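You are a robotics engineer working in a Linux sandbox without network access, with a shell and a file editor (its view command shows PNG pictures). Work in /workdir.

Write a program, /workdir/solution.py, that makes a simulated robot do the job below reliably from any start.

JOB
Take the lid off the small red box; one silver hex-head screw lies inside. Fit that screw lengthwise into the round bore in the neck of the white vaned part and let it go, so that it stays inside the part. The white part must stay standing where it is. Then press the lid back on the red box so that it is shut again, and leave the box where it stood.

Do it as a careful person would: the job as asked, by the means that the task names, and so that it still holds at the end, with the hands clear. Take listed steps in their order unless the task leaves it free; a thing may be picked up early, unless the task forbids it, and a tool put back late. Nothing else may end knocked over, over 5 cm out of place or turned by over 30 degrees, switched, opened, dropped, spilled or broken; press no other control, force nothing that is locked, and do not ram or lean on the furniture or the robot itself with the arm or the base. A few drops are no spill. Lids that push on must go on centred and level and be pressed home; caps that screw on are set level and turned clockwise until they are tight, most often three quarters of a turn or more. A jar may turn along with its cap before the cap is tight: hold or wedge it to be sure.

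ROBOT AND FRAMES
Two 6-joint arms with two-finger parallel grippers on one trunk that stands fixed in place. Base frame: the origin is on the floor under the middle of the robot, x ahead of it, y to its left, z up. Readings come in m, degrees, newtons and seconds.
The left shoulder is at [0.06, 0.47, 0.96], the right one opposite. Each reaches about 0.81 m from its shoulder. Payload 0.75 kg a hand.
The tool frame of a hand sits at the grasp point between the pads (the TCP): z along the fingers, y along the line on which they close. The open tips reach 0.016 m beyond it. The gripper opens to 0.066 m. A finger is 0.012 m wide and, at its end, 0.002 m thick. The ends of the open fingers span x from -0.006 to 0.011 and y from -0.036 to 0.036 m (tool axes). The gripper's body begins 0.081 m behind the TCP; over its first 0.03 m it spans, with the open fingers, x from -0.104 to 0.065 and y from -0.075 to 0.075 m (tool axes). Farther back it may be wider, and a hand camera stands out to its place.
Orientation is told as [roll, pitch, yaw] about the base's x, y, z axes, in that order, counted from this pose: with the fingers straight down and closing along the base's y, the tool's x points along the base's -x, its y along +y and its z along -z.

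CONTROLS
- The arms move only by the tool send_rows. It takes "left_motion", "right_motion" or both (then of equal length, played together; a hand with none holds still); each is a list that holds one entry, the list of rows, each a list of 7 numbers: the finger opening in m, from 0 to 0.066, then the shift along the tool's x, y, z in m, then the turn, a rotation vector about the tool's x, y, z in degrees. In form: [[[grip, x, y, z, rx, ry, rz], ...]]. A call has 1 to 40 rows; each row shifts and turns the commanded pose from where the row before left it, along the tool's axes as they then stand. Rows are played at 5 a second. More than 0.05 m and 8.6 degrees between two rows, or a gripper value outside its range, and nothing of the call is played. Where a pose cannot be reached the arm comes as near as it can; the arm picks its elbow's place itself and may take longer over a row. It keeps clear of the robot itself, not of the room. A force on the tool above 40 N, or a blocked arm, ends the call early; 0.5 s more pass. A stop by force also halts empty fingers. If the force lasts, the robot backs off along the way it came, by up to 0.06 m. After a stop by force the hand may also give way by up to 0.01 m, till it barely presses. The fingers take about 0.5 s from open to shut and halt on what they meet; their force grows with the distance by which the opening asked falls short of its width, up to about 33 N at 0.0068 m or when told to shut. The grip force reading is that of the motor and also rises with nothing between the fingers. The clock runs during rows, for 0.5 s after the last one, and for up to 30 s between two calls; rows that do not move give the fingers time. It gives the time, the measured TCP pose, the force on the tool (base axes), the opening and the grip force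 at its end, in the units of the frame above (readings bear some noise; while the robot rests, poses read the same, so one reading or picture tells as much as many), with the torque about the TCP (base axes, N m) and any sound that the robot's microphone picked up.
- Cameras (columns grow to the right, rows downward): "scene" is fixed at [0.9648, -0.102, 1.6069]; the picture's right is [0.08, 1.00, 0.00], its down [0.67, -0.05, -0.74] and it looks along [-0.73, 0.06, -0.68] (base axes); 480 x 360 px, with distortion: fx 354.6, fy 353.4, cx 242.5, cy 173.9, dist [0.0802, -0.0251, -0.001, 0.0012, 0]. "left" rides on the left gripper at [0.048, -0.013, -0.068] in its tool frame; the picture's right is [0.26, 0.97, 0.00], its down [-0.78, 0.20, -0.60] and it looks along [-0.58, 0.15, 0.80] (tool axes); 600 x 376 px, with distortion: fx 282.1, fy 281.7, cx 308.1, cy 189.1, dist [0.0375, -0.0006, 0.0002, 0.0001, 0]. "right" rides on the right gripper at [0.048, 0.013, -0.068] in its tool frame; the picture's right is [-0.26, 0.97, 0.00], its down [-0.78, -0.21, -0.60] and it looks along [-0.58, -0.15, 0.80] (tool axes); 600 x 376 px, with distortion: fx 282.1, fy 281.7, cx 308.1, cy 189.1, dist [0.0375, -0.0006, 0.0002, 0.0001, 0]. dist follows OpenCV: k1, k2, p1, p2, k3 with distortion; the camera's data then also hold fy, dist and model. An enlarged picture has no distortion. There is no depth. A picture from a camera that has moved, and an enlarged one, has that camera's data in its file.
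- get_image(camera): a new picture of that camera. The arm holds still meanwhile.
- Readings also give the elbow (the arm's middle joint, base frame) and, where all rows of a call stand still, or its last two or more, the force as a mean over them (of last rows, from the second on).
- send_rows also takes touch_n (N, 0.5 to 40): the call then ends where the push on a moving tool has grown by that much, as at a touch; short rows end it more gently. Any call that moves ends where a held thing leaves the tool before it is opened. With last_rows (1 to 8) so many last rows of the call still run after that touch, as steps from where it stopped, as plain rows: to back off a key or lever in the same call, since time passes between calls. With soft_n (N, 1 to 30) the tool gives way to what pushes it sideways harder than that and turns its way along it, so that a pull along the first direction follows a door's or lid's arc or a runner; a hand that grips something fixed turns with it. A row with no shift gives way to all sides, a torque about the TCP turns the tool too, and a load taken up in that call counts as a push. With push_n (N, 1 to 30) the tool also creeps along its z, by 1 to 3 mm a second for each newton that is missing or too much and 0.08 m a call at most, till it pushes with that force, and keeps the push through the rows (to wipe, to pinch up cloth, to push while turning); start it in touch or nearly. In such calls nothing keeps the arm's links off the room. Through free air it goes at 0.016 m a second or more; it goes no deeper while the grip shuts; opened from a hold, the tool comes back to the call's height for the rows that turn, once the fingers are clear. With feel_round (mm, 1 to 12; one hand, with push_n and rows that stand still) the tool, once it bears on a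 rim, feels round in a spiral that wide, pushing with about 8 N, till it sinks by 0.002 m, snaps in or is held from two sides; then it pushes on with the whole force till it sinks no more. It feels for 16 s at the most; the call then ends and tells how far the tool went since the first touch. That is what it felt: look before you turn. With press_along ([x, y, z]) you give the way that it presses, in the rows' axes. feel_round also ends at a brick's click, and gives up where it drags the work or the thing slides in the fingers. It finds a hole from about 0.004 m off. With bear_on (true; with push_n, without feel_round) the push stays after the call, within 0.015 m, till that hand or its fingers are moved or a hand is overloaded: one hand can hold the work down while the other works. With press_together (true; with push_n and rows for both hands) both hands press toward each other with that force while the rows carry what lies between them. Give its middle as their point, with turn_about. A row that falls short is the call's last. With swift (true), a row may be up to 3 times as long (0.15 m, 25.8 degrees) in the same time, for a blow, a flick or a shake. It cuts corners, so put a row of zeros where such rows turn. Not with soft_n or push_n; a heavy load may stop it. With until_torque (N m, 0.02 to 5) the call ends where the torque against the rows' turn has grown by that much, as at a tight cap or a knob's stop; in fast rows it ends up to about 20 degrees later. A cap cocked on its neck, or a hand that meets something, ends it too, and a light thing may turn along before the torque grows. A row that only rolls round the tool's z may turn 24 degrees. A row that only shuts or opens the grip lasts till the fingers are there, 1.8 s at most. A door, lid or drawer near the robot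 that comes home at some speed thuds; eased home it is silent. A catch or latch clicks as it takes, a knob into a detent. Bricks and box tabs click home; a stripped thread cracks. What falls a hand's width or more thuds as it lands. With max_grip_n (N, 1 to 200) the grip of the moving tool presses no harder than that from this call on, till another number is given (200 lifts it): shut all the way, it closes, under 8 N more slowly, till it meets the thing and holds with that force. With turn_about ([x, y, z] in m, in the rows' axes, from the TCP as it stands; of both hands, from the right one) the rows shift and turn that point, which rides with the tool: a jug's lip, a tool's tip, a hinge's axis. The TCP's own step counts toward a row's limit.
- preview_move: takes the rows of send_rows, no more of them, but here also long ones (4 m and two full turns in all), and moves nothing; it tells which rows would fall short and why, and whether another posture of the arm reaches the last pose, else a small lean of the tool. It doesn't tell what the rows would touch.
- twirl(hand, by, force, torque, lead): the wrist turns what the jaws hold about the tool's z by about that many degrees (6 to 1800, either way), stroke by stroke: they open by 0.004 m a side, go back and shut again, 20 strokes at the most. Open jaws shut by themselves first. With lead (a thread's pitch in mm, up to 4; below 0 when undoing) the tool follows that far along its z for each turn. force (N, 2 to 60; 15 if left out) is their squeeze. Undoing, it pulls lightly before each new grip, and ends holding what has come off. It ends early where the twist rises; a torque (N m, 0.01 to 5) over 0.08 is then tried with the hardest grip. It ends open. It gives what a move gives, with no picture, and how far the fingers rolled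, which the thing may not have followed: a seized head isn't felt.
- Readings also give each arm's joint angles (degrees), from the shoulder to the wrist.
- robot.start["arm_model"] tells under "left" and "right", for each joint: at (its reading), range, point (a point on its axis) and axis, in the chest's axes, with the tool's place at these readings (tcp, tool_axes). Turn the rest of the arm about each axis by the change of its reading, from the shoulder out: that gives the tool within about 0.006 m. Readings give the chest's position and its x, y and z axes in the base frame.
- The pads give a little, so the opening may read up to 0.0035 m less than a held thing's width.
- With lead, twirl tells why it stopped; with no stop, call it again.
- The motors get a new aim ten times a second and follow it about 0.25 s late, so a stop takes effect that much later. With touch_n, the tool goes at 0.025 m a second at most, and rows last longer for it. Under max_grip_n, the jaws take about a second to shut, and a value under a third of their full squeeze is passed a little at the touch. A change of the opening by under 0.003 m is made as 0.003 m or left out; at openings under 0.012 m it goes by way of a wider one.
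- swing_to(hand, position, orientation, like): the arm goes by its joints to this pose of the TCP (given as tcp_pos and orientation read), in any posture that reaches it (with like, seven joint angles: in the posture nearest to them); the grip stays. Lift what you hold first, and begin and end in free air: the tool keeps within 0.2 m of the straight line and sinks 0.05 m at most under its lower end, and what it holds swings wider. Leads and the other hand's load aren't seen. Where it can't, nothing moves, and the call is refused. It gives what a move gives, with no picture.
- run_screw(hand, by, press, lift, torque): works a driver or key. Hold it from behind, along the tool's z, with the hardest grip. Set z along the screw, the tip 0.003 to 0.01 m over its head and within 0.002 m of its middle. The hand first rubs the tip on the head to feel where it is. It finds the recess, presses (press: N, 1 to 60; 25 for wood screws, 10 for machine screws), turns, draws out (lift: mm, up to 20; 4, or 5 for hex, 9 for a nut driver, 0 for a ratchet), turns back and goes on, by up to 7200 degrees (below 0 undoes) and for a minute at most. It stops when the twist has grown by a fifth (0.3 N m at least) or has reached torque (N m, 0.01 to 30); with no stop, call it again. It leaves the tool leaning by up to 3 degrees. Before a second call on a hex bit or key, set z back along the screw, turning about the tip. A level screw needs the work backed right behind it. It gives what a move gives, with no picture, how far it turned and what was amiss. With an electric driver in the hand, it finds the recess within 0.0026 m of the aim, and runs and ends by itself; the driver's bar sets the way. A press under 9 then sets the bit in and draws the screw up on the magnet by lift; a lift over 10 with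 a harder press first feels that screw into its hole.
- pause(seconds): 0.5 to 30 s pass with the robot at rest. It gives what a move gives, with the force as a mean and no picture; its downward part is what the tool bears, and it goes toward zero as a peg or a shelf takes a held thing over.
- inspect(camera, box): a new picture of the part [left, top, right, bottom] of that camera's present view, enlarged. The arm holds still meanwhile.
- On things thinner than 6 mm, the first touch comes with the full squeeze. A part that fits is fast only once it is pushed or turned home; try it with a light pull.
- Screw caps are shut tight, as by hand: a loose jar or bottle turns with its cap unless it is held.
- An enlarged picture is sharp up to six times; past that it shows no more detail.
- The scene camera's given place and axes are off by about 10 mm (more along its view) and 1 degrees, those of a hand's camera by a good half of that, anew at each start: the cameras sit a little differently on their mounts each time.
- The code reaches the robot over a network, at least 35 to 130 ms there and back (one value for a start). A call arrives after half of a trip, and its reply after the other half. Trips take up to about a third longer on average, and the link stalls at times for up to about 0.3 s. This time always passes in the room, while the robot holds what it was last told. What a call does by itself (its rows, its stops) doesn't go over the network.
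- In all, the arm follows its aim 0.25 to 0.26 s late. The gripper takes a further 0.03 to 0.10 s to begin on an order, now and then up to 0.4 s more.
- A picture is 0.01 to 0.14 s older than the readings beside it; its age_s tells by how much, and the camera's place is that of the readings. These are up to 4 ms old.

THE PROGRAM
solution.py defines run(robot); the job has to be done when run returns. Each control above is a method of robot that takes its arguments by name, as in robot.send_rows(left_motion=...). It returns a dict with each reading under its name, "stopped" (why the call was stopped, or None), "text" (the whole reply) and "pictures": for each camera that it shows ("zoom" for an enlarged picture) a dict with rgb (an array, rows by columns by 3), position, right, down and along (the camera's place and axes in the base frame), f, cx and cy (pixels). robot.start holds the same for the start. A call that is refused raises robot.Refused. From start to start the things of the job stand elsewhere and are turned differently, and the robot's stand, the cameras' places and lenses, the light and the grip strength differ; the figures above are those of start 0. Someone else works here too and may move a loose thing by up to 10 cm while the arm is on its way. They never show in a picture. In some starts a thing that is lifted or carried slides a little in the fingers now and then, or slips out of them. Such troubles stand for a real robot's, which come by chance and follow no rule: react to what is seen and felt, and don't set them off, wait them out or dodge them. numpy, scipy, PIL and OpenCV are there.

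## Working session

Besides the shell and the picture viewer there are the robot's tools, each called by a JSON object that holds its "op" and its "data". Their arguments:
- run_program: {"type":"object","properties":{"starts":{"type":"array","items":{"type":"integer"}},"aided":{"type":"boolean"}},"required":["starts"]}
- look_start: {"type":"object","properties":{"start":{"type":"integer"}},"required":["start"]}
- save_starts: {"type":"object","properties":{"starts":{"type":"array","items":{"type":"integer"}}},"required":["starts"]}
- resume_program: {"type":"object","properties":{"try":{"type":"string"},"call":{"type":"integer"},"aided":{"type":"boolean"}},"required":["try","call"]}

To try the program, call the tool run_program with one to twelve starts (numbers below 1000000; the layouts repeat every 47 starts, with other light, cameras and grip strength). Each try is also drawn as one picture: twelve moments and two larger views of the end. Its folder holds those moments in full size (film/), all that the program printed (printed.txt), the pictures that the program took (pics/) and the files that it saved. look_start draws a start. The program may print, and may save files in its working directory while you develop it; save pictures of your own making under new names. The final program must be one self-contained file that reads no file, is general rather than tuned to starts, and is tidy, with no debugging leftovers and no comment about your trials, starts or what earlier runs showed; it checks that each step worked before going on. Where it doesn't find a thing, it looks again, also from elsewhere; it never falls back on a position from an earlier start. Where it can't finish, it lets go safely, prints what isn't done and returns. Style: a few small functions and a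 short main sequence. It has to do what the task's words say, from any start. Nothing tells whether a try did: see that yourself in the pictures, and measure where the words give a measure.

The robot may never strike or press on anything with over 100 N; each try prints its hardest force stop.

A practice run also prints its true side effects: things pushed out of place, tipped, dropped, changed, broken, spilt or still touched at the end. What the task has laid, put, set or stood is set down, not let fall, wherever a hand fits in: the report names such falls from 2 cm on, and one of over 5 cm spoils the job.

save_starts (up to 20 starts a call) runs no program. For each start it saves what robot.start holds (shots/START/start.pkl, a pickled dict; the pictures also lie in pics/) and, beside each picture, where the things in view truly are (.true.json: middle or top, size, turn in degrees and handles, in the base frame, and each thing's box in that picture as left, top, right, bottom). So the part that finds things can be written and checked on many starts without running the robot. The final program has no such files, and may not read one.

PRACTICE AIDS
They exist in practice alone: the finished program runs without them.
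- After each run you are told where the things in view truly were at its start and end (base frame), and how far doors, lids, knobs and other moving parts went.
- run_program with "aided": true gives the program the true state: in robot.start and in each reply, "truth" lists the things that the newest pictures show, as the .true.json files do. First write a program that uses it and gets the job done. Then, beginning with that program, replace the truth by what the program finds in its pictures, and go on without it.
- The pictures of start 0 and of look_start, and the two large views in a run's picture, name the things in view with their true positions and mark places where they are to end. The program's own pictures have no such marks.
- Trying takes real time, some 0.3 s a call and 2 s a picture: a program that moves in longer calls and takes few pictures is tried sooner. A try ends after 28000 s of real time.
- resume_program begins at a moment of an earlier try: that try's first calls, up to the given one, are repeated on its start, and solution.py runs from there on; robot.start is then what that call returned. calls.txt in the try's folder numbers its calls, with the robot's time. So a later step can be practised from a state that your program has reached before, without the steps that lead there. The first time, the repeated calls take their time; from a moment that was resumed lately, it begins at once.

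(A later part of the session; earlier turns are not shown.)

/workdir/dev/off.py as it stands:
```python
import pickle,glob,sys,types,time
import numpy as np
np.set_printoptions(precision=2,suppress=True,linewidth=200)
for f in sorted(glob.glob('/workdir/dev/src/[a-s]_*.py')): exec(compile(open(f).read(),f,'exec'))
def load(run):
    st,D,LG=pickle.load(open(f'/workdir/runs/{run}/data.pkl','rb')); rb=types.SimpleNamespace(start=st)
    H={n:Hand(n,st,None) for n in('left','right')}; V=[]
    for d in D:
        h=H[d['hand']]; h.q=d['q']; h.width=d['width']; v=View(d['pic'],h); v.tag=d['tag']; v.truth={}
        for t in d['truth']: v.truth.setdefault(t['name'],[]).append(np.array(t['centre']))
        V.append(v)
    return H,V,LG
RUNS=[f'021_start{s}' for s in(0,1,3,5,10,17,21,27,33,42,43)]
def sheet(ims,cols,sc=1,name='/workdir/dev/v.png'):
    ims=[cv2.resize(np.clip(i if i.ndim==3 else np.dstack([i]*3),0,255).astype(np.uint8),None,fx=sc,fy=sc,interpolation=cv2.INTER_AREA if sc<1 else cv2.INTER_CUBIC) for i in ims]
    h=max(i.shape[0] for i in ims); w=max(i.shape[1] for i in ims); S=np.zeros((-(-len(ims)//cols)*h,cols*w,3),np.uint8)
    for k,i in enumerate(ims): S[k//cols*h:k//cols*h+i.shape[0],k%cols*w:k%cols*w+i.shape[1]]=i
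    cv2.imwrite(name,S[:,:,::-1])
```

```bash
cd /workdir; cat dev/src/b_see.py
```

```text
# ---------------------------------------------------------------- the red box and its lid

def slab(half_x, half_y, radius, heights):
    """The corners of an upright block with rounded vertical edges."""
    angles = np.linspace(0, np.pi / 2, 4)
    corner = np.c_[half_x + radius * (np.cos(angles) - 1), half_y + radius * (np.sin(angles) - 1)]
    return np.array([[sx * x, sy * y, z] for (x, y), sx, sy, z in product(corner, (1, -1), (1, -1), heights)])


OPEN_BOX = [np.vstack([slab(*BOX[:2] - inset, 0.008 - inset, [z]) for inset, z in
                       ((0.0011, 0.0015), (0, 0.009), (0, BOX[2] - 0.0022), (0.0022, BOX[2]))])]
LOOSE_LID = [slab(*LID[:2], 0.0016, (0, LID[2])), slab(*HANDLE[:2], 0.002, (LID[2], HANDLE[2] - 0.0005))]
SHUT_BOX = OPEN_BOX + [part + BOX[2] * Z for part in LOOSE_LID]
LABEL = np.array(list(product([-BOX[0]], (-0.035, 0.035), (-0.02, 0.0295))))    # the white notch in the box's front


def redness(view):
    """How red each pixel is once the colour cast is taken out, and the mask of the red ones."""
    rgb = cv2.GaussianBlur(view.rgb, (0, 0), 0.7)
    plain = rgb[(rgb.max(2) < 1.7 * rgb.min(2)) & (rgb[..., 1] > 25)]
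    if len(plain) > 500:
        rgb = rgb / np.median(plain / plain[:, 1:2], axis=0)
    red = rgb[..., 0] - rgb[..., 1]
    mask = (red > 0.36 * rgb[..., 0]) & (red > 14) & (rgb[..., 0] > 1.15 * rgb[..., 2])
    return red, cv2.morphologyEx(mask.astype(np.uint8), cv2.MORPH_OPEN, np.ones((3, 3), np.uint8))


def red_patches(view, hidden=()):
    """Each sizeable red patch: its convex hull, and those points of its outline that are true edges."""
    (red, mask), clear, patches = redness(view), view.clear(hidden), []
    for contour in cv2.findContours(mask * clear, cv2.RETR_EXTERNAL, cv2.CHAIN_APPROX_NONE)[0]:
        if cv2.contourArea(contour) < 400:
            continue
        hull, pixels = cv2.convexHull(contour), contour[:, 0].astype(float)
        normals = -normals_of(np.roll(pixels, -3, 0) - np.roll(pixels, 3, 0))
        probes = pixels[:, None] + normals[:, None] * np.arange(-3, 3.1, 0.25)[:, None]
        levels = sample(red, probes)
        inside = np.clip((levels - levels[:, -1:]) / (levels[:, :1] - levels[:, -1:] + 1e-6), 0, 1).mean(1)
        edge = pixels + normals * (6.25 * inside - 2.58)[:, None]
        dent = np.array([cv2.pointPolygonTest(hull, tuple(p), True) for p in pixels])
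        good = (sample(clear, probes[:, -1], 0) > 0) & (dent < 0.04 * np.sqrt(cv2.contourArea(hull)))
        if good.sum() > 30:
            patches.append((hull[:, 0], edge[good][::1 + good.sum() // 150]))
    return patches


def outline_misses(view, camera, pixels, shape):
    """Signed distances in pixels from the red silhouette of a shape, seen from a camera pose in its frame."""
    def misses(part):
        corners = view.project(part, camera)
        hull = corners[cv2.convexHull(corners.astype(np.float32), returnPoints=False)[:, 0]]
        normals = normals_of(np.roll(hull, -1, 0) - hull)
        return (pixels @ normals.T - (hull * normals).sum(1)).max(1)

    whole = np.min([misses(part) for part in shape], 0)
    return np.maximum(whole, -misses(LABEL)) if shape[0] is OPEN_BOX[0] and camera[0, 3] < -BOX[0] else whole


def robust_fit(misses, x, spread, scales):
    first = x
    for scale in scales:
        x = least_squares(lambda y: np.r_[misses(y), scale * np.tanh((y - first) / spread / 3) * 3], x,
                          loss="cauchy", f_scale=scale, x_scale=spread, max_nfev=20).x
    return x


def fit_red(sightings, shape, pose):
    """Fit the place of a red thing together with the joint errors of the arms that saw it.
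    Gives its pose, those errors, and by how many pixels the worst of the outlines misses."""
    hands = list(dict.fromkeys(view.hand for view, _ in sightings))
    errors = lambda x: dict(zip(hands, x[3:].reshape(-1, 6)))
    place = lambda x: standing(*x[:3], pose[2, 3])

    def misses(x):
        return [outline_misses(view, inv(place(x)) @ view.hand.fk(view.q + errors(x)[view.hand]) @ view.hand.camera,
                               pixels, shape) for view, pixels in sightings]

    x = robust_fit(lambda x: np.concatenate(misses(x)), np.r_[pose[:2, 3], yaw_of(pose), np.ravel([h.usual_error for h in hands])],
                   np.r_[0.03, 0.03, 15, [0.02] * 6 * len(hands)], (20, 5, 2, 0.7))
    return place(x), errors(x), max(np.percentile(np.abs(m), 70) for m in misses(x))


def recognise(view, shape, near=None, hidden=()):
    """The pose, joint errors and edge points of the red patch that has this shape; None if there is none."""
    corners, fits = np.vstack(shape), []
    for hull, pixels in red_patches(view, hidden):
        middle = view.onto(hull, TABLE + corners[:, 2].mean()).mean(0)
        if norm(middle - (view.pose if near is None else near)[:3, 3]) > (0.8 if near is None else 0.16):
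            continue
        for yaw in (0, 60, -60):
            pose, errors, miss = fit_red([(view, pixels)], shape, standing(*middle[:2], yaw + (0 if near is None else yaw_of(near))))
            seen = view.project(apply(pose, corners), view.hand.fk(view.q + errors[view.hand]) @ view.hand.camera)
            share = cv2.contourArea(hull) / cv2.contourArea(cv2.convexHull(seen.astype(np.float32)))
            if miss < 1.2 and 0.6 < share < 1.15 and np.abs(errors[view.hand] - view.hand.usual_error).max() < 0.12:
                fits.append((miss, pose, errors[view.hand], pixels))
                if miss < 0.5:
                    break
    return min(fits, key=lambda fit: fit[0])[1:] if fits else None


def fit_held_lid(view, expected):
    """The lid's pose in the frame of the hand that holds it."""
    patches = red_patches(view)
    if not patches:
        raise Trouble("the lid is not in the hand")
    pixels = max(patches, key=lambda patch: cv2.contourArea(patch[0]))[1]
    grasp = frame(position=HANDLE[2] / 2 * Z)
    place = lambda x: expected @ grasp @ frame(cv2.Rodrigues(x[3:])[0], x[:3]) @ inv(grasp)
    misses = lambda x: outline_misses(view, inv(place(x)) @ view.hand.camera, pixels, LOOSE_LID[:1])
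    x = robust_fit(misses, np.zeros(6), np.array([0.004, 0.003, 0.004, 0.04, 0.08, 0.08]), (20, 5, 2, 0.7))
    note("held lid", x[:3] * 1e3, np.degrees(x[3:]), np.percentile(np.abs(misses(x)), [50, 70, 90]))  # dbg
    if np.median(np.abs(misses(x))) > 1.5:
        raise Trouble("the lid is not in the hand")
    return place(x)


def find_screw(view, floor, mask):
    """The pose of the bright, screw-sized streak within a mask, lying at this height; its head is toward +y."""
    light = cv2.GaussianBlur(view.rgb.min(2), (0, 0), 0.8)
    if mask.sum() < 500:
        return None
    bright = ((light > 1.5 * np.median(light[mask]) + 12) & mask).astype(np.uint8)
    count, labels = cv2.connectedComponents(cv2.morphologyEx(bright, cv2.MORPH_CLOSE, np.ones((7, 7))))
    found = []
    for label in range(1, count):
        points = view.onto(np.argwhere(labels == label)[:, ::-1], floor + HEAD / 2)[:, :2]
        if len(points) > 60:
            axes = np.linalg.svd(points - points.mean(0), full_matrices=False)[2]
            along, across = axes @ points.T
            low, high = np.percentile(along, [0.5, 99.5])
            breadth = np.ptp(np.percentile(across, [2, 98]))
            note("   streak", round(high - low, 4), round(breadth, 4), len(points))  # dbg
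            if abs(high - low - SCREW) < 0.014 and 0.004 < breadth < 0.026:
                middle = np.array([(low + high) / 2, np.median(across)]) @ axes
                head = axes[0] * np.sign(across[along > (low + high) / 2].std() - across[along < (low + high) / 2].std())
                found.append((abs(high - low - SCREW), standing(*middle, np.degrees(np.arctan2(-head[0], head[1])), floor)))
    return min(found, key=lambda item: item[0])[1] if found else None


def screw_in_bore(view, mouth):
    """Whether a view from straight above shows the screw's bright end in the dark depth of the bore."""
    light = cv2.GaussianBlur(view.grey, (0, 0), 1.0)
    depth = mouth - 0.1 * Z + grid((-0.005, -0.005), (0.0051, 0.0051), 0.001).reshape(-1, 1, 3)
    middle, wall = (sample(light, view.project(depth + circle(radius, 0, 12))) for radius in (0.004, 0.014))
    ratio = np.log((np.median(middle, 1) + 5) / (np.median(wall, 1) + 5))
    note("   bore", round(ratio.min(), 2), round(ratio.max(), 2), np.median(middle), np.median(wall))  # dbg
    return ratio.max() > -ratio.min()


# ---------------------------------------------------------------- the white part and the bench

def circle(radius, z, count=36):
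    angles = np.linspace(0, 2 * np.pi, count, endpoint=False)
    return np.c_[radius * np.cos(angles), radius * np.sin(angles), np.full(count, z)]


def grid(low, high, gap):
    xs, ys = np.meshgrid(np.arange(low[0], high[0], gap), np.arange(low[1], high[1], gap), indexing="ij")
    return np.dstack([xs, ys, np.zeros_like(xs)])


def spot_mouth(view, around, span, hidden):
    """The likeliest place of the white part's mouth in a view, and how well it stands out there."""
    places, clear = grid(around[:2] - span, around[:2] + span, 0.003).reshape(-1, 1, 3), view.clear(hidden)
    places = places[sample(clear, view.project(places[:, 0] + PART_TOP * Z), 0) > 0]
    if len(places) == 0:
        return around, 0
    light = np.log(cv2.GaussianBlur(view.rgb.min(2), (0, 0), 1.2) + 15)
    light = np.where(clear, light - np.median(light[clear]), 0)
    ring = lambda image, radius, z: sample(image, view.project(places + circle(radius, z, 16)))
    rim = ring(light, (NECK + BORE) / 2, PART_TOP)
    edges = sum(np.minimum(rim - ring(light, radius, PART_TOP), 0.4).mean(1) for radius in (BORE - 0.005, NECK + 0.005))
    foot = np.median(ring(light, 0.035, TABLE + 0.075) + 1 - ring(clear, 0.035, TABLE + 0.075), 1)
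    score = edges * np.maximum(np.minimum(np.median(rim, 1), foot + 0.4), 0)
    return places[score.argmax(), 0] + PART_TOP * Z, score.max()


def find_mouth(view, around, span, hidden=()):
    """The middle of the bore's mouth, from the two edges of its bright rim; None if it does not show."""
    def contour(x):
        pixels = [view.project(x + circle(radius, 0, 60)) for radius in (BORE, NECK)]
        normals = [side * normals_of(np.roll(p, -1, 0) - np.roll(p, 1, 0)) for p, side in zip(pixels, (-1, 1))]
        return np.vstack(pixels), np.vstack(normals)

    mouth, score = spot_mouth(view, around, span, hidden)
    if score < 0.15:
        span < 0.2 and note("   no mouth", round(score, 2))  # dbg
        return None
    mouth, share = fit_edges(view.grey, view.clear(hidden), contour, mouth, np.array([0.02, 0.02, 0.008]))
    note("   mouth", mouth * 1e3, round(score, 2), round(share, 2))  # dbg
    return mouth if share > 0.45 and abs(mouth[2] - PART_TOP) < 0.025 else None


CELL = 0.005
BENCH = grid((0.1, -0.6), (0.8, 0.65), CELL) + TABLE * Z


def bare_bench(view, seeds, box):
    """Which cells of BENCH a view shows as the smooth surface that runs round the seed points, or as the box."""
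    soft = cv2.GaussianBlur(np.log(view.grey + 20), (0, 0), 1.2)
    smooth = (np.hypot(*np.gradient(soft)) < 0.012) & view.clear()
    labels = cv2.connectedComponents(cv2.erode(smooth.astype(np.uint8), np.ones((3, 3))))[1]
    votes = np.bincount(sample(labels, view.project(seeds), 0).astype(int))
    bench = np.isin(labels, [label for label in np.flatnonzero(votes >= 6) if label]) | view.covered(box) & view.clear()
    return sample(cv2.dilate(bench.astype(np.uint8), np.ones((7, 7))), view.project(BENCH), 0) > 0


def map_bench(views, box, mouth):
    """Two maps of distances: to whatever is not bare bench, and to the large unknown things that stand on it."""
    seeds = np.vstack([box[:3, 3] + circle(0.08, 0), [p for p in circle(0.07, TABLE) + mouth * [1, 1, 0] if p[0] > mouth[0]]])
    bare = np.any([bare_bench(view, seeds, apply(box, np.vstack(SHUT_BOX))) for view in views], 0)
    wider_than = lambda mask, size: cv2.morphologyEx(mask.astype(np.uint8), cv2.MORPH_OPEN, cv2.getStructuringElement(
        cv2.MORPH_ELLIPSE, (int(size / CELL),) * 2)) > 0
    taken = wider_than(~bare, 0.016)
    tall = wider_than(taken & (np.cumsum(bare, 0) > 4) & (norm(BENCH[..., :2] - mouth[:2], axis=2) > 0.08), 0.056)
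    return [CELL * distance_transform_edt(~mask) for mask in (taken, tall)]


def lookup(distances, points):
    return map_coordinates(distances, ((points[:, :2] - BENCH[0, 0, :2]) / CELL).T, order=0, mode="nearest")


# ---------------------------------------------------------------- calibration

FINGER_EDGES = np.array([[[17.5, 22.35, -30], [7.98, 2.14, 17.19]], [[7.98, -0.07, 17.19], [-1.85, -0.07, 17.19]],
                         [[-1.85, -0.07, 17.19], [-22.52, 5.62, -40]]]) / 1000


def calibrate_camera(hand, views):
    """Find how the camera really sits on the hand, from the silhouette of the open fingers."""
    view, grey = views[0], np.max([v.grey for v in views], 0)
    points, ahead = [], []
    for side, ((a, b), count) in product((1, -1), zip(FINGER_EDGES + Y * OPEN / 2, (20, 6, 20))):
        line = np.linspace(a, b, count + 2)[1:-1] * [1, side, 1]
        points += list(line)
        ahead += list(line - side * 0.01 * (b - a) * [1, side, 1])
    camera = lambda x: shifted(hand.mount, x[:3]) @ frame(cv2.Rodrigues(x[3:])[0])

    def contour(x):
        pixels = view.project(points, camera(x))
        return pixels, normals_of(view.project(ahead, camera(x)) - pixels)

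    grid = np.array(list(product(np.arange(-0.018, 0.0181, 0.0015), repeat=3)))
    pixels, normals = view.project(points - grid[:, None], hand.mount), contour(np.zeros(6))[1]
    soft = cv2.GaussianBlur(np.log(grey + 10), (0, 0), 1.5)
    rise = np.clip(sample(soft, pixels + 2 * normals) - sample(soft, pixels - 2 * normals), -0.1, 0.4)
    x, share = fit_edges(grey, view.valid, contour, np.r_[grid[rise.mean(1).argmax()], 0, 0, 0], np.repeat([0.005, 0.006], 3))
    if share < 0.4:
        raise Trouble(f"the {hand.name} camera does not show its fingers")
    hand.camera = camera(x)
```

```bash
cd /workdir; cat dev/src/c_room.py dev/src/e_look.py
```

```text
# ---------------------------------------------------------------- keeping clear

def shell(low, high, gap=0.012):
    """Points over the faces of a block."""
    axes = [np.linspace(a, b, int((b - a) / gap) + 2) for a, b in zip(low, high)]
    points = np.array(list(product(*axes)))
    return points[(np.isclose(points, low) | np.isclose(points, high)).any(1)]


def finger_points(width, sides=(1, -1)):
    z, knots = np.arange(0.016, -0.076, -0.005), [-0.075, -0.047, -0.03, -0.01, 0.016]
    xs = [np.interp(z, knots, v) for v in ([-0.02, -0.03, -0.021, -0.012, -0.003], [0.02, 0.03, 0.021, 0.014, 0.008])]
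    ys = [np.interp(z, knots, v) + width / 2 for v in ([0.007, 0.006, 0.004, 0.002, 0], [0.027, 0.027, 0.022, 0.013, 0.002])]
    return np.vstack([np.c_[x, side * y, z] for x, y, side in product(xs, ys, sides)])


GRIPPER = np.vstack([shell([-0.02, -0.075, -0.098], [0.02, 0.075, -0.075]),
                     shell([-0.105, -0.025, -0.137], [-0.058, 0.025, -0.093]),
                     shell([0.042, -0.03, -0.092], [0.065, 0.03, -0.062]),
                     shell([-0.038, -0.033, -0.23], [0.033, 0.033, -0.09], 0.018)])


FIXTURES = np.array([[[0.51, 0.12, 1.17], [9, 9, 9]],       # blocks of the room to keep out of: the scanner's leads,
                     [[0.57, 0.02, 1.05], [9, 9, 9]],       # the scanner,
                     [[0.42, -9, 0], [9, -0.40, 9]],        # the side wall of the booth,
                     [[-9, -9, 0], [0.2, 9, 0.83]]])        # and the robot's own stand
SLABS = {"box": np.array([LID[0], LID[1], BOX[2] + HANDLE[2]]), "lid": np.array([LID[0], LID[1], HANDLE[2]])}
POINTS = {"lid": shell(LID * [-1, -1, 0], LID, 0.02), None: np.zeros((0, 3)),
          "screw": shell([-HEAD / 2, -SCREW / 2, 0.002], [HEAD / 2, SCREW / 2, HEAD], 0.02)}
FOREARM = np.array([[radius * c, radius * s, along] for radius, (c, s, _), along in product([0.04], circle(1, 0, 8), np.arange(0, 0.25, 0.03))])


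@cache
def tool_points(width):
    return np.vstack([finger_points(width), GRIPPER])


def body(hand, q, width=None):
    """Points over an arm from the forearm to the fingertips."""
    points, axes = hand.pivots(q)
    across = np.cross(axes[2], axes[3])
    forearm = frame(np.c_[axes[2], across, axes[3] * np.sign(axes[3] @ (points[2] - points[4]))], points[4])
    return np.vstack([apply(hand.fk(q), tool_points(hand.grip if width is None else width)), apply(forearm, FOREARM)])


def outside(excess):
    """Signed distance from a solid, given how far each point lies beyond each of its faces."""
    return norm(np.maximum(excess, 0), axis=1) + np.minimum(excess.max(1), 0)


def from_block(points, pose, size):
    p = apply(inv(pose), points)
    return outside(np.c_[np.abs(p[:, :2]) - size[:2], p[:, 2] - size[2], -p[:, 2]]).min()


def from_part(points, mouth):
    """Clearance from the white part: a wide foot and a narrow neck."""
    return min(outside(np.c_[norm(points[:, :2] - mouth[:2], axis=1) - radius, points[:, 2] - mouth[2] + below]).min()
               for radius, below in ((0.05, 0.09), (NECK + 0.003, 0)))


class Cell:
    """The two hands, and what is known of the things on the bench."""

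    def __init__(self, robot):
        self.robot, self.hands = robot, [Hand(name, robot.start, self.call) for name in ("left", "right")]
        self.box = self.lid = self.mouth = self.home = self.free = self.tall = None
        self.shut, self.dice = True, np.random.default_rng(0)

    def call(self, control, **arguments):
        """Use one of the robot's controls; keep the readings, and note when the lid is heard to pop or snap."""
        try:
            reply = getattr(self.robot, control)(**arguments)
        except self.robot.Refused as refusal:
            raise Trouble(refusal) from None
        for hand in self.hands:
            if f"{hand.name}_tcp_pos" in reply:
                hand.read(reply)
        for sound in re.findall(r"pop|snap", "".join(re.findall(r"heard:.*", reply["text"]))):
            self.shut = sound == "snap"
        return reply

    def holding(self, thing):
        return next((hand for hand in self.hands if hand.thing == thing), None)

    def nearest_first(self, pose):
        return sorted(self.hands, key=lambda hand: norm(hand.points[1] - pose[:3, 3]))

    def other(self, hand):
        return self.hands[hand is self.hands[0]]

    def beside(self, hand, q=None):
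        """A function that gives the clearance of points from the other arm, as it stands or at a posture."""
        other = self.other(hand)
        tree = cKDTree(body(other, other.angles if q is None else q))
        return lambda points: tree.query(points, distance_upper_bound=0.06)[0].min() - 0.008

    def gap(self, points):
        """Clearance from the bench, the things that stand on it (but for the red ones) and what hangs over it."""
        above = points[:, 2] - PART_TOP
        gaps = [(points[:, 2] - TABLE).min() + 0.008] + [np.maximum(low - points, points - high).max(1).min() for low, high in FIXTURES]
        if self.tall is None:
            return min(*gaps, above.min())
        return min(*gaps, np.maximum(lookup(self.tall, points), above).min(), from_part(points, self.mouth))

    def red_gap(self, points):
        poses = {"box": self.box, "lid": self.lid}
        return min([from_block(points, pose, SLABS[name]) for name, pose in poses.items() if pose is not None], default=1)

    def room_for(self, pose, margin):
        """Whether the bench is bare under a box or lid at this pose."""
        points = apply(pose, POINTS["lid"])
        return lookup(self.free, points).min() > margin and from_part(points, self.mouth) > 0.02

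    def posture(self, hand, pose, width, margin=0.015, tips=True, beside=None):
        """Joint angles for a pose, if it is in reach with a bent wrist and clear of things; else None."""
        q = hand.posture(pose) if hand.reaches(pose) and self.gap(apply(pose, GRIPPER[::3])) > margin else None
        if q is None or abs(q[4]) < 0.25:
            return None
        points = body(hand, q, width)
        points = points if tips else points[norm(points - pose[:3, 3], axis=1) > 0.045]
        return q if min(self.gap(points), (beside or self.beside(hand))(points)) > margin else None


def home(hand):
    return frame(DOWN, (0.27, 0.36 * hand.side, 1.12))


def route(start, goal, free, dice, low, high):
    """Postures that lead from start to goal in straight, free pieces; sought at random between low and high."""
    clear = lambda a, b: all(map(free, np.linspace(a, b, int(np.abs(b - a).sum() / 0.07) + 2)[1:]))
    nearest = lambda ways, q: min(ways, key=lambda way: norm(way[-1] - q))
    trees, out, back = ([[start]], [[goal]]), [start], [goal]
    for attempt in range(800):
        if out and clear(out[-1], back[-1]):
            way, postures = out + back[::-1], [start]
            while len(way) > 1:
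                way = way[next(i for i in range(len(way) - 1, 0, -1) if i == 1 or clear(way[0], way[i])):]
                postures.append(way[0])
            return postures[1:]
        side, lure, out = attempt % 2, dice.uniform(low, high), None
        way = nearest(trees[side], lure)
        q = way[-1] + (lure - way[-1]) * min(1, dice.uniform(0.2, 0.9) / norm(lure - way[-1]))
        if clear(way[-1], q):
            trees[side].append(way + [q])
            out, back = (nearest(tree, q) for tree in trees)
    return None


def travel(cell, hand, goal):
    """Swing to a posture, by way of other postures where things are in the way."""
    if goal is None:
        raise Trouble(f"the {hand.name} hand does not reach")
    beside = cell.beside(hand)

    def gap(q):
        points = np.vstack([body(hand, q), apply(hand.fk(q), hand.load)])
        return min(cell.gap(points), cell.red_gap(points), beside(points))

    ends = [(hand.angles, gap(hand.angles)), (goal, max(gap(goal), 0.004))]
    free = lambda q: gap(q) > min(0.026, *(room - 0.003 + 0.025 * norm(q - end) for end, room in ends))
    span = np.array([hand.angles, goal, hand.posture(home(hand))])
    way = route(hand.angles, goal, free, cell.dice, np.maximum(span.min(0) - 0.35, hand.limits[:, 0] + 0.15),
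                np.minimum(span.max(0) + 0.25, hand.limits[:, 1] - 0.15))
    if way is None:
        raise Trouble(f"the {hand.name} hand has no clear way")
    len(way) > 1 and note("    route", hand.name, len(way))  # dbg
    hand.swing(*way)


def park(cell, hand):
    hand.error = hand.usual_error
    if distance(hand.pose, home(hand)) > 0.04:
        travel(cell, hand, hand.posture(home(hand)))
    hand.jaws(hand.grip if hand.thing else OPEN)


def view_pose(hand, rotation, target, length, laden=False):
    """The pose from which the camera sees a target at this distance: between the open fingers, or past a load."""
    ray = turn(X, 15 * hand.side) @ turn(Y, -14) @ Z if laden else turn(Y, -21) @ Z
    return frame(rotation, target - rotation @ (hand.camera[:3, 3] * [1, laden, 1] + length * ray))


def outlooks(cell, hand, target, lengths, height=TABLE):
    """Clear postures that keep the hand above a height and show a target, each with the camera's place."""
    found = []
    for azimuth, lean, roll in product((-30, 0, 30), (0, 20, 40, 55), (-50, 0, 50, -130, 130)):
        for length in lengths:
            pose = view_pose(hand, pointing(hand.azimuth(target) + azimuth, lean, roll), target, length, bool(hand.thing))
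            if hand.reaches(pose) and apply(pose, np.vstack([TIP, GRIPPER]))[:, 2].min() > height + 0.03:
                q = cell.posture(hand, pose, hand.grip, 0.03)
                if q is not None and cell.red_gap(body(hand, q)) > 0.03:
                    found.append((q, (pose @ hand.camera)[:3, 3]))
                    break
    return found

# ---------------------------------------------------------------- looking for things

SWEEPS = ((0, 0.06), (0, 0.0), (15, 0.03))    # lean of the hand, and where a row of views begins


def sweep(cell, hand, lean, start):
    """Views of the bench from a row of places above it."""
    views = []
    for y in start + 0.13 * np.arange(3):
        travel(cell, hand, hand.posture(frame(pointing(0, lean), (0.28, y * hand.side, 1.09))))
        views.append(hand.look())
    park(cell, hand)
    return views


def spread_out(choices, count):
    """So many of the outlooks, as unlike each other as can be."""
    chosen = sorted(choices, key=lambda choice: norm(choice[0][[3, 5]]))[:1]
    while chosen and len(chosen) < min(count, len(choices)):
        chosen.append(max(choices, key=lambda c: min(norm((c[0] - d[0]) * [2, 2, 2, 1, 1, 0.5]) for d in chosen)))
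    return [posture for posture, _ in chosen]


def calibrate_arms(cell, box):
    """Find the errors of the joint readings from views of the box; gives the box's pose and the views."""
    sightings = []
    for hand in cell.hands:
        for posture in spread_out(outlooks(cell, hand, apply(box, 0.03 * Z), (0.22, 0.26, 0.3, 0.35, 0.4), PART_TOP), 5):
            travel(cell, hand, posture)
            view = hand.look()
            found = recognise(view, SHUT_BOX, box)
            sightings += [(view, found[2])] if found else []
        park(cell, hand)
    if min(sum(view.hand is hand for view, _ in sightings) for hand in cell.hands) < 2:
        raise Trouble("a hand does not get a good sight of the box")
    box, errors, miss = fit_red(sightings, SHUT_BOX, box)
    note("calibrated", len(sightings), round(miss, 2), *[np.degrees(e) for e in errors.values()])  # dbg
    if miss > 5:
        raise Trouble("the views of the box disagree")
    for hand in cell.hands:
        hand.error = hand.usual_error = errors[hand]
    return box, [view for view, _ in sightings]


def survey(cell):
    """Find the box and the white part, calibrate cameras and arms, and map the bench."""
    views, box = [], None
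    for row in SWEEPS:
        for hand in cell.hands:
            views += sweep(cell, hand, *row)
            calibrate_camera(hand, [view for view in views if view.hand is hand])
        if box is None:
            seen = max(filter(None, (recognise(view, SHUT_BOX) for view in views)), key=lambda found: len(found[2]), default=None)
            box, more = calibrate_arms(cell, seen[0]) if seen else (None, [])
        mouth = None if box is None else first(find_mouth(view, box[:3, 3], 0.45) for view in views[::-1])
        if mouth is not None:
            cell.box, cell.mouth = box, np.r_[mouth[:2], PART_TOP]
            cell.free, cell.tall = map_bench(views + more, box, mouth)
            return
    raise Trouble("the red box and the white part were not both found")


def search(cell, hand, target, spot, height=PART_TOP, cost=None):
    """What spot() finds in a view: first from outlooks on the target, then from all over the bench."""
    choices, hand.error = outlooks(cell, hand, target, (0.2, 0.25, 0.3, 0.36), height), hand.usual_error
    for posture in [min(choices, key=cost)[0]] * bool(cost and choices) + spread_out(choices, 2):
        travel(cell, hand, posture)
        found = spot(hand.look())
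        if found is not None:
            return found
    park(cell, hand)
    lookers = [h for h in cell.hands if h.pose[2, 3] > PART_TOP]
    return first(spot(view) for row in SWEEPS for looker in lookers for view in sweep(cell, looker, *row))


def in_the_way(cell, hand, name=None):
    """The bodies that may hide a thing from this hand's camera."""
    other, red = cell.other(hand), {"box": (cell.box, OPEN_BOX), "lid": (cell.lid, LOOSE_LID)}
    bodies = [apply(other.pose, points) for points in (finger_points(other.width, [1]), finger_points(other.width, [-1]), GRIPPER)]
    bodies += [apply(pose, np.vstack(shape)) for key, (pose, shape) in red.items() if name not in (None, key) and pose is not None]
    return bodies + [apply(hand.pose, hand.load)]


def check_part(cell, hand, near, within=0.12):
    """Before a hand takes up a posture near the white part, see that the part still stands where it did."""
    if near is None or from_part(body(hand, near), cell.mouth) > within:
        return
    mouth = search(cell, hand, cell.mouth, lambda view: find_mouth(view, cell.mouth, 0.14, in_the_way(cell, view.hand)),
                   cost=lambda choice: norm((choice[0] - near) * [2, 2, 2, 1, 1, 0.5]) + 3 * norm((choice[1] - cell.mouth)[:2]))
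    if mouth is None:
        raise Trouble("the white part is not to be seen")
    if norm((mouth - cell.mouth)[:2]) > 0.022:
        cell.mouth = np.r_[mouth[:2], PART_TOP]
        raise Trouble("the white part has been moved")


def locate(cell, hand, name, rotation, length):
    """Go close to the box or the lid, turned as the hand will work, and see just where it is from there."""
    known, shape = getattr(cell, name), LOOSE_LID if name == "lid" else SHUT_BOX if cell.shut else OPEN_BOX
    target, hand.error = apply(known, 0.01 * Z if name == "lid" else 0.035 * Z), hand.usual_error
    spot = lambda view: recognise(view, shape, known, in_the_way(cell, view.hand, name))
    travel(cell, hand, hand.posture(view_pose(hand, rotation, target, length)))
    close = spot(hand.look())
    found = close or search(cell, hand, target, spot)
    if found is None:
        raise Trouble(f"the {name} is not to be seen")
    twist = (yaw_of(inv(known) @ found[0]) + 90) % 180 - 90
    setattr(cell, name, standing(*found[0][:2, 3], yaw_of(known) + twist))
    note("  located", name, hand.name, (found[0] - known)[:2, 3] * 1e3, round(twist, 1), np.degrees(found[1] - hand.usual_error), off_truth(name, found[0]))  # dbg
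    if not close or distance(found[0], known) > 0.035 or abs(twist) > 20:
        raise Trouble(f"the {name} is not where it was")
    hand.error = found[1]


def spot_screw(cell, view):
    """The screw's pose if this view shows it, in the open box or dropped on the bench."""
    found = recognise(view, OPEN_BOX, cell.box, in_the_way(cell, view.hand, "box"))
    if found:
        cell.box, view.hand.error = found[:2]
        inside = [view.covered(apply(cell.box, slab(*BOX[:2] - WALL, 0.003, heights)), 0) for heights in ([BOX[2]], [FLOOR, HEAD])]
        screw = find_screw(view, TABLE + FLOOR, inside[0] & inside[1] & view.clear())
        if screw is not None:
            return screw
    places = view.onto(np.argwhere(np.ones_like(view.valid))[:, ::-1], TABLE)
    part = cell.mouth + np.vstack([circle(0.055, -0.16), circle(0.055, -0.085), circle(NECK + 0.005, 0)])
    hidden = in_the_way(cell, view.hand, "lid") + [part]
    return find_screw(view, TABLE, (lookup(cell.free, places) > 0.004).reshape(view.valid.shape) & view.clear(hidden))


def overhead(target):
    """A cost that prefers the outlooks straight above a target."""
    return lambda choice: norm((choice[1] - target) * [1, 1, 0.3])


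def look_into_bore(cell, hand):
    """Whether the screw is seen in the bore, by a camera held over its axis."""
    poses = (view_pose(hand, pointing(hand.azimuth(cell.mouth) + skew, lean, roll), cell.mouth, 0.17)
             for lean, roll in ((-21, 0), (21, 180)) for skew in (0, 40, -40, 80, -80))
    hand.error = hand.usual_error
    travel(cell, hand, first(cell.posture(hand, pose, OPEN) for pose in poses))
    for _ in range(3):
        view = hand.look()
        mouth = find_mouth(view, cell.mouth, 0.04)
        if mouth is None:
            return False
        aside = (mouth - view.pose[:3, 3]) * [1, 1, 0]
        if norm(aside) < 0.012:
            return screw_in_bore(view, mouth)
        hand.move(shifted(hand.pose, aside))
    return False
```

```bash
cd /workdir; grep -h RESULT runs/098_start4/printed.txt | cut -c1-150; echo; grep -h RESULT runs/098_start0/printed.txt | cut -c1-150; ls runs | tail -20; ls runs/098_start4 runs/098_start4/film; cat dev/lk.py
```

```text
RESULT lean 62 roll 0 skew 15 lift 0.003 POP 5 0.5 1.1 2.2 3.0 4.1
RESULT lean 62 roll 35 skew 15 lift 0.003 none 7 1.9 2.3 2.6 4.2 4.8 5.3 5.4
RESULT lean 62 roll -35 skew 15 lift 0.003 none 7 -0.6 2.5 5.4 7.0 6.8 7.1 7.2
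RESULT lean 62 roll 60 skew 15 lift 0.003 none 7 -0.4 2.4 5.3 6.4 7.0 7.3 7.3
RESULT lean 62 roll -60 skew 15 lift 0.003 none 7 1.4 1.8 1.5 2.4 3.4 4.9 5.6
RESULT lean 62 roll 85 skew 15 lift 0.003 POP 7 -1.5 0.5 4.2 8.5 10.1 11.1 11.4
RESULT lean 62 roll -85 skew 15 lift 0.003 none 7 -0.6 1.6 6.6 8.0 8.8 9.7 10.0
RESULT lean 62 roll 120 skew 15 lift 0.003 none 7 -2.4 1.0 5.9 9.0 9.2 9.6 9.3
RESULT lean 62 roll 180 skew 15 lift 0.022 none 7 -0.6 0.8 5.5 6.7 6.5 6.4 7.1
RESULT lean 72 roll 0 skew 15 lift 0.012 none 7 -0.9 -0.5 0.3 1.3 2.2 3.3 3.2
RESULT lean 72 roll 35 skew 15 lift 0.012 POP 7 -0.8 -0.1 2.8 4.6 5.6 7.1 7.4
RESULT lean 72 roll -35 skew 15 lift 0.012 none 7 -0.4 0.4 1.0 2.2 3.2 3.9 5.3
RESULT lean 72 roll 60 skew 15 lift 0.022 none 7 -0.9 1.4 5.1 6.0 6.2 5.8 6.2
RESULT lean 72 roll -60 skew 15 lift 0.022 POP 4 -0.2 1.9 5.7 6.7
RESULT lean 72 roll 85 skew 15 lift 0.022 none 7 -0.2 1.7 4.4 8.1 9.3 10.0 10.2
RESULT lean 72 roll 120 skew 15 lift 0.022 none 7 2.2 4.5 7.4 7.2 7.4 7.8 7.3
RESULT lean 54 roll 35 skew 15 lift 0.003 none 7 -1.3 2.4 7.4 8.5 8.7 8.8 9.1
RESULT lean 54 roll -35 skew 15 lift 0.003 POP 3 -0.4 3.3 7.4
RESULT lean 54 roll 60 skew 15 lift 0.003 none 7 -1.0 -0.5 1.4 3.3 4.1 6.0 7.4
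RESULT lean 54 roll -120 skew 28 lift 0.012 none 7 -0.3 3.8 8.6 8.8 8.9 8.8 9.1
RESULT lean 54 roll 180 skew 15 lift 0.003 none 7 2.9 6.4 7.7 7.6 7.8 8.1 8.8

RESULT lean 62 roll 0 skew 0 lift 0.003 POP 3 0.1 0.2 1.0
RESULT lean 62 roll 35 skew 0 lift 0.003 none 7 2.4 2.3 3.8 4.2 4.3 5.2 5.2
RESULT lean 62 roll -35 skew 0 lift 0.003 none 7 2.2 2.6 2.4 2.7 2.2 2.4 2.8
RESULT lean 62 roll 60 skew 0 lift 0.003 none 7 -0.8 2.5 7.0 6.6 6.9 6.8 7.1
RESULT lean 62 roll -60 skew 0 lift 0.003 POP 4 1.4 2.9 3.5 4.6
RESULT lean 62 roll 85 skew 0 lift 0.003 none 7 3.3 8.5 8.7 8.6 8.9 8.8 9.1
RESULT lean 62 roll -85 skew 0 lift 0.003 none 7 1.3 2.5 4.3 4.4 6.5 7.3 9.5
RESULT lean 62 roll 120 skew -15 lift 0.003 none 7 0.4 0.2 0.6 1.0 2.2 3.3 4.7
RESULT lean 62 roll -120 skew 0 lift 0.003 POP 3 1.5 4.3 4.1
RESULT lean 62 roll 180 skew 0 lift 0.022 none 7 4.1 7.0 7.0 6.9 6.9 6.8 6.8
RESULT lean 72 roll 0 skew 0 lift 0.012 none 7 -0.4 2.8 6.0 6.0 6.0 5.9 6.0
RESULT lean 72 roll 35 skew 0 lift 0.012 none 7 0.0 3.1 5.5 6.6 6.6 6.6 6.4
RESULT lean 72 roll -35 skew 0 lift 0.012 POP 4 -0.9 0.5 1.5 1.8
RESULT lean 72 roll 60 skew 0 lift 0.022 none 7 -0.2 0.2 0.3 1.0 2.8 3.6 4.7
RESULT lean 72 roll -60 skew 0 lift 0.022 none 7 -0.3 2.4 2.8 3.5 3.4 4.7 6.3
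RESULT lean 72 roll 85 skew 0 lift 0.022 POP 5 -2.1 -0.4 -0.7 0.9 3.1
RESULT lean 72 roll -85 skew 0 lift 0.022 none 7 1.2 1.7 2.7 3.3 4.9 6.5 7.1
RESULT lean 72 roll 120 skew 0 lift 0.022 none 7 -0.7 1.6 5.7 9.5 9.6 9.7 9.3
RESULT lean 72 roll -120 skew 0 lift 0.022 POP 2 3.5 4.9
RESULT lean 54 roll 0 skew 0 lift 0.012 none 7 -0.0 2.2 2.1 3.5 4.4 4.8 4.7
RESULT lean 54 roll 35 skew 15 lift 0.003 none 7 0.2 3.1 2.9 4.5 4.7 4.6 4.8
RESULT lean 54 roll -35 skew 0 lift 0.003 none 7 -0.6 3.5 5.7 6.0 6.3 6.6 7.4
090_start25
091_start25
092_start0
092_start1
092_start2
092_start3
092_start5
092_start6
093_start1
094_start1
095_start0
095_start2
095_start3
095_start4
095_start5
095_start6
096_start3
097_start3
098_start0
098_start4
runs/098_start4:
calls.txt
film
film.png
pics
printed.txt
solution.py

runs/098_start4/film:
00_0s.png
01_30s.png
02_67s.png
03_115s.png
04_153s.png
05_195s.png
06_246s.png
07_309s.png
08_392s.png
09_484s.png
10_605s.png
11_738s.png
def note(*a): print(*a)
exec(open('/workdir/dev/off.py').read())
def looks(run):
    run=glob.glob(f'/workdir/runs/{run}')[0]
    st,P=pickle.load(open(run+'/looks.pkl','rb')); c=Cell(types.SimpleNamespace(start=st)); out={}
    def get(n):
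        d=[p for p in P if p['n']==n][0]; h=[h for h in c.hands if h.name==d['hand']][0]
        h.q,h.width,h.error,h.usual_error,h.camera=d['q'],d['width'],d['error'],d['usual'],d['camera']
        v=View(d['pic'],h); v.truth=d['truth']; v.n=n; return v
    return c,get,[p['n'] for p in P]
def lab(v,im=None):
    im=np.ascontiguousarray(np.clip(v.rgb if im is None else im,0,255).astype(np.uint8)); cv2.putText(im,f'{v.n} {v.hand.name}',(5,20),0,.7,(255,255,0),2); return im
if __name__=='__main__':
    c,get,ns=looks(sys.argv[1]); print(ns)
    sel=[n for n in ns if int(sys.argv[2])<=n<=int(sys.argv[3])]
    sheet([lab(get(n)) for n in sel],3,float(sys.argv[4]) if len(sys.argv)>4 else .75)
```

```bash
cd /workdir; for d in runs/0[0-6]*; do p=$(grep -c "heard: pop" $d/printed.txt 2>/dev/null); echo -n "$(basename $d):$p "; done; echo; ls dev
```

```text
004_start1:0 005_start1:0 006_start1:0 007_start1:0 007_start48:0 008_start1:0 009_start1:1 010_start1:0 011_start1:0 012_start1:0 013_start1:0 014_start1:0 015_start1:2 016_start1:0 017_start1:1 018_start1:0 019_start1:0 020_start1:0 020_start3:0 021_start0:0 021_start1:0 021_start10:0 021_start17:0 021_start21:0 021_start27:0 021_start3:0 021_start33:0 021_start42:0 021_start43:0 021_start46:0 021_start5:0 022_start1:2 022_start28:0 023_start1:0 023_start25:0 023_start28:0 024_start28:0 025_start1:0 025_start25:0 025_start28:0 026_start1:0 027_start1:0 028_start1:0 029_start1:0 030_start1:1 031_start1:1 032_start1:1 033_start1:0 034_start1:0 035_start1:1 036_start1:1 037_start1:1 038_start1:1 039_start1:1 040_start1:0 041_start1:0 042_start1:0 043_start1:0 044_start1:0 045_start1:0 046_start1:2 047_start1:0 048_start1:0 049_start1:0 050_start1:0 051_start1:0 052_start1:0 053_start1:0 054_start1:0 055_start1:0 056_start1:0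 057_start1:1 058_start1:1 059_start1:1 060_start1:1 061_start1:1 062_start1:0 063_start1:1 064_start1:0 065_start1:0 066_start1:1 067_start0:2 067_start2:0 067_start3:0 067_start4:0 067_start5:0 067_start6:1 068_start2:0 069_start5:0 
V.pkl
a1.py
a2.py
a3.py
a4.py
a5.py
a6.py
b1.py
b2.py
b3.py
b4.py
b5.py
b6.py
b7.py
boxfit.pkl
boxviews.pkl
build.sh
c1.py
cal_021_start0.pkl
cal_021_start1.pkl
cal_021_start10.pkl
cal_021_start17.pkl
cal_021_start21.pkl
cal_021_start27.pkl
cal_021_start3.pkl
cal_021_start33.pkl
cal_021_start42.pkl
cal_021_start43.pkl
cal_021_start5.pkl
d1.py
d2.py
debug.py
e1.py
e10.py
e11.py
e12.py
e13.py
e14.py
e15.py
e2.py
e3.py
e4.py
e5.py
e6.py
e7.py
e8.py
e9.py
ed.py
geo.py
hands.png
kin.py
lay.py
lib0.py
lib1.py
lk.py
mk.sh
mk1.sh
mont.py
o1.py
o2.py
o3.py
o4.py
o5.py
o6.py
o7.py
off.py
p1.py
p2.py
pall.sh
rs.py
scenes0.png
scenes1.png
scenes2.png
src
src_bak1
src_bak2
t.py
t_collect.py
tipfit.py
v.png
vis.py
x0.py
x1.py
```

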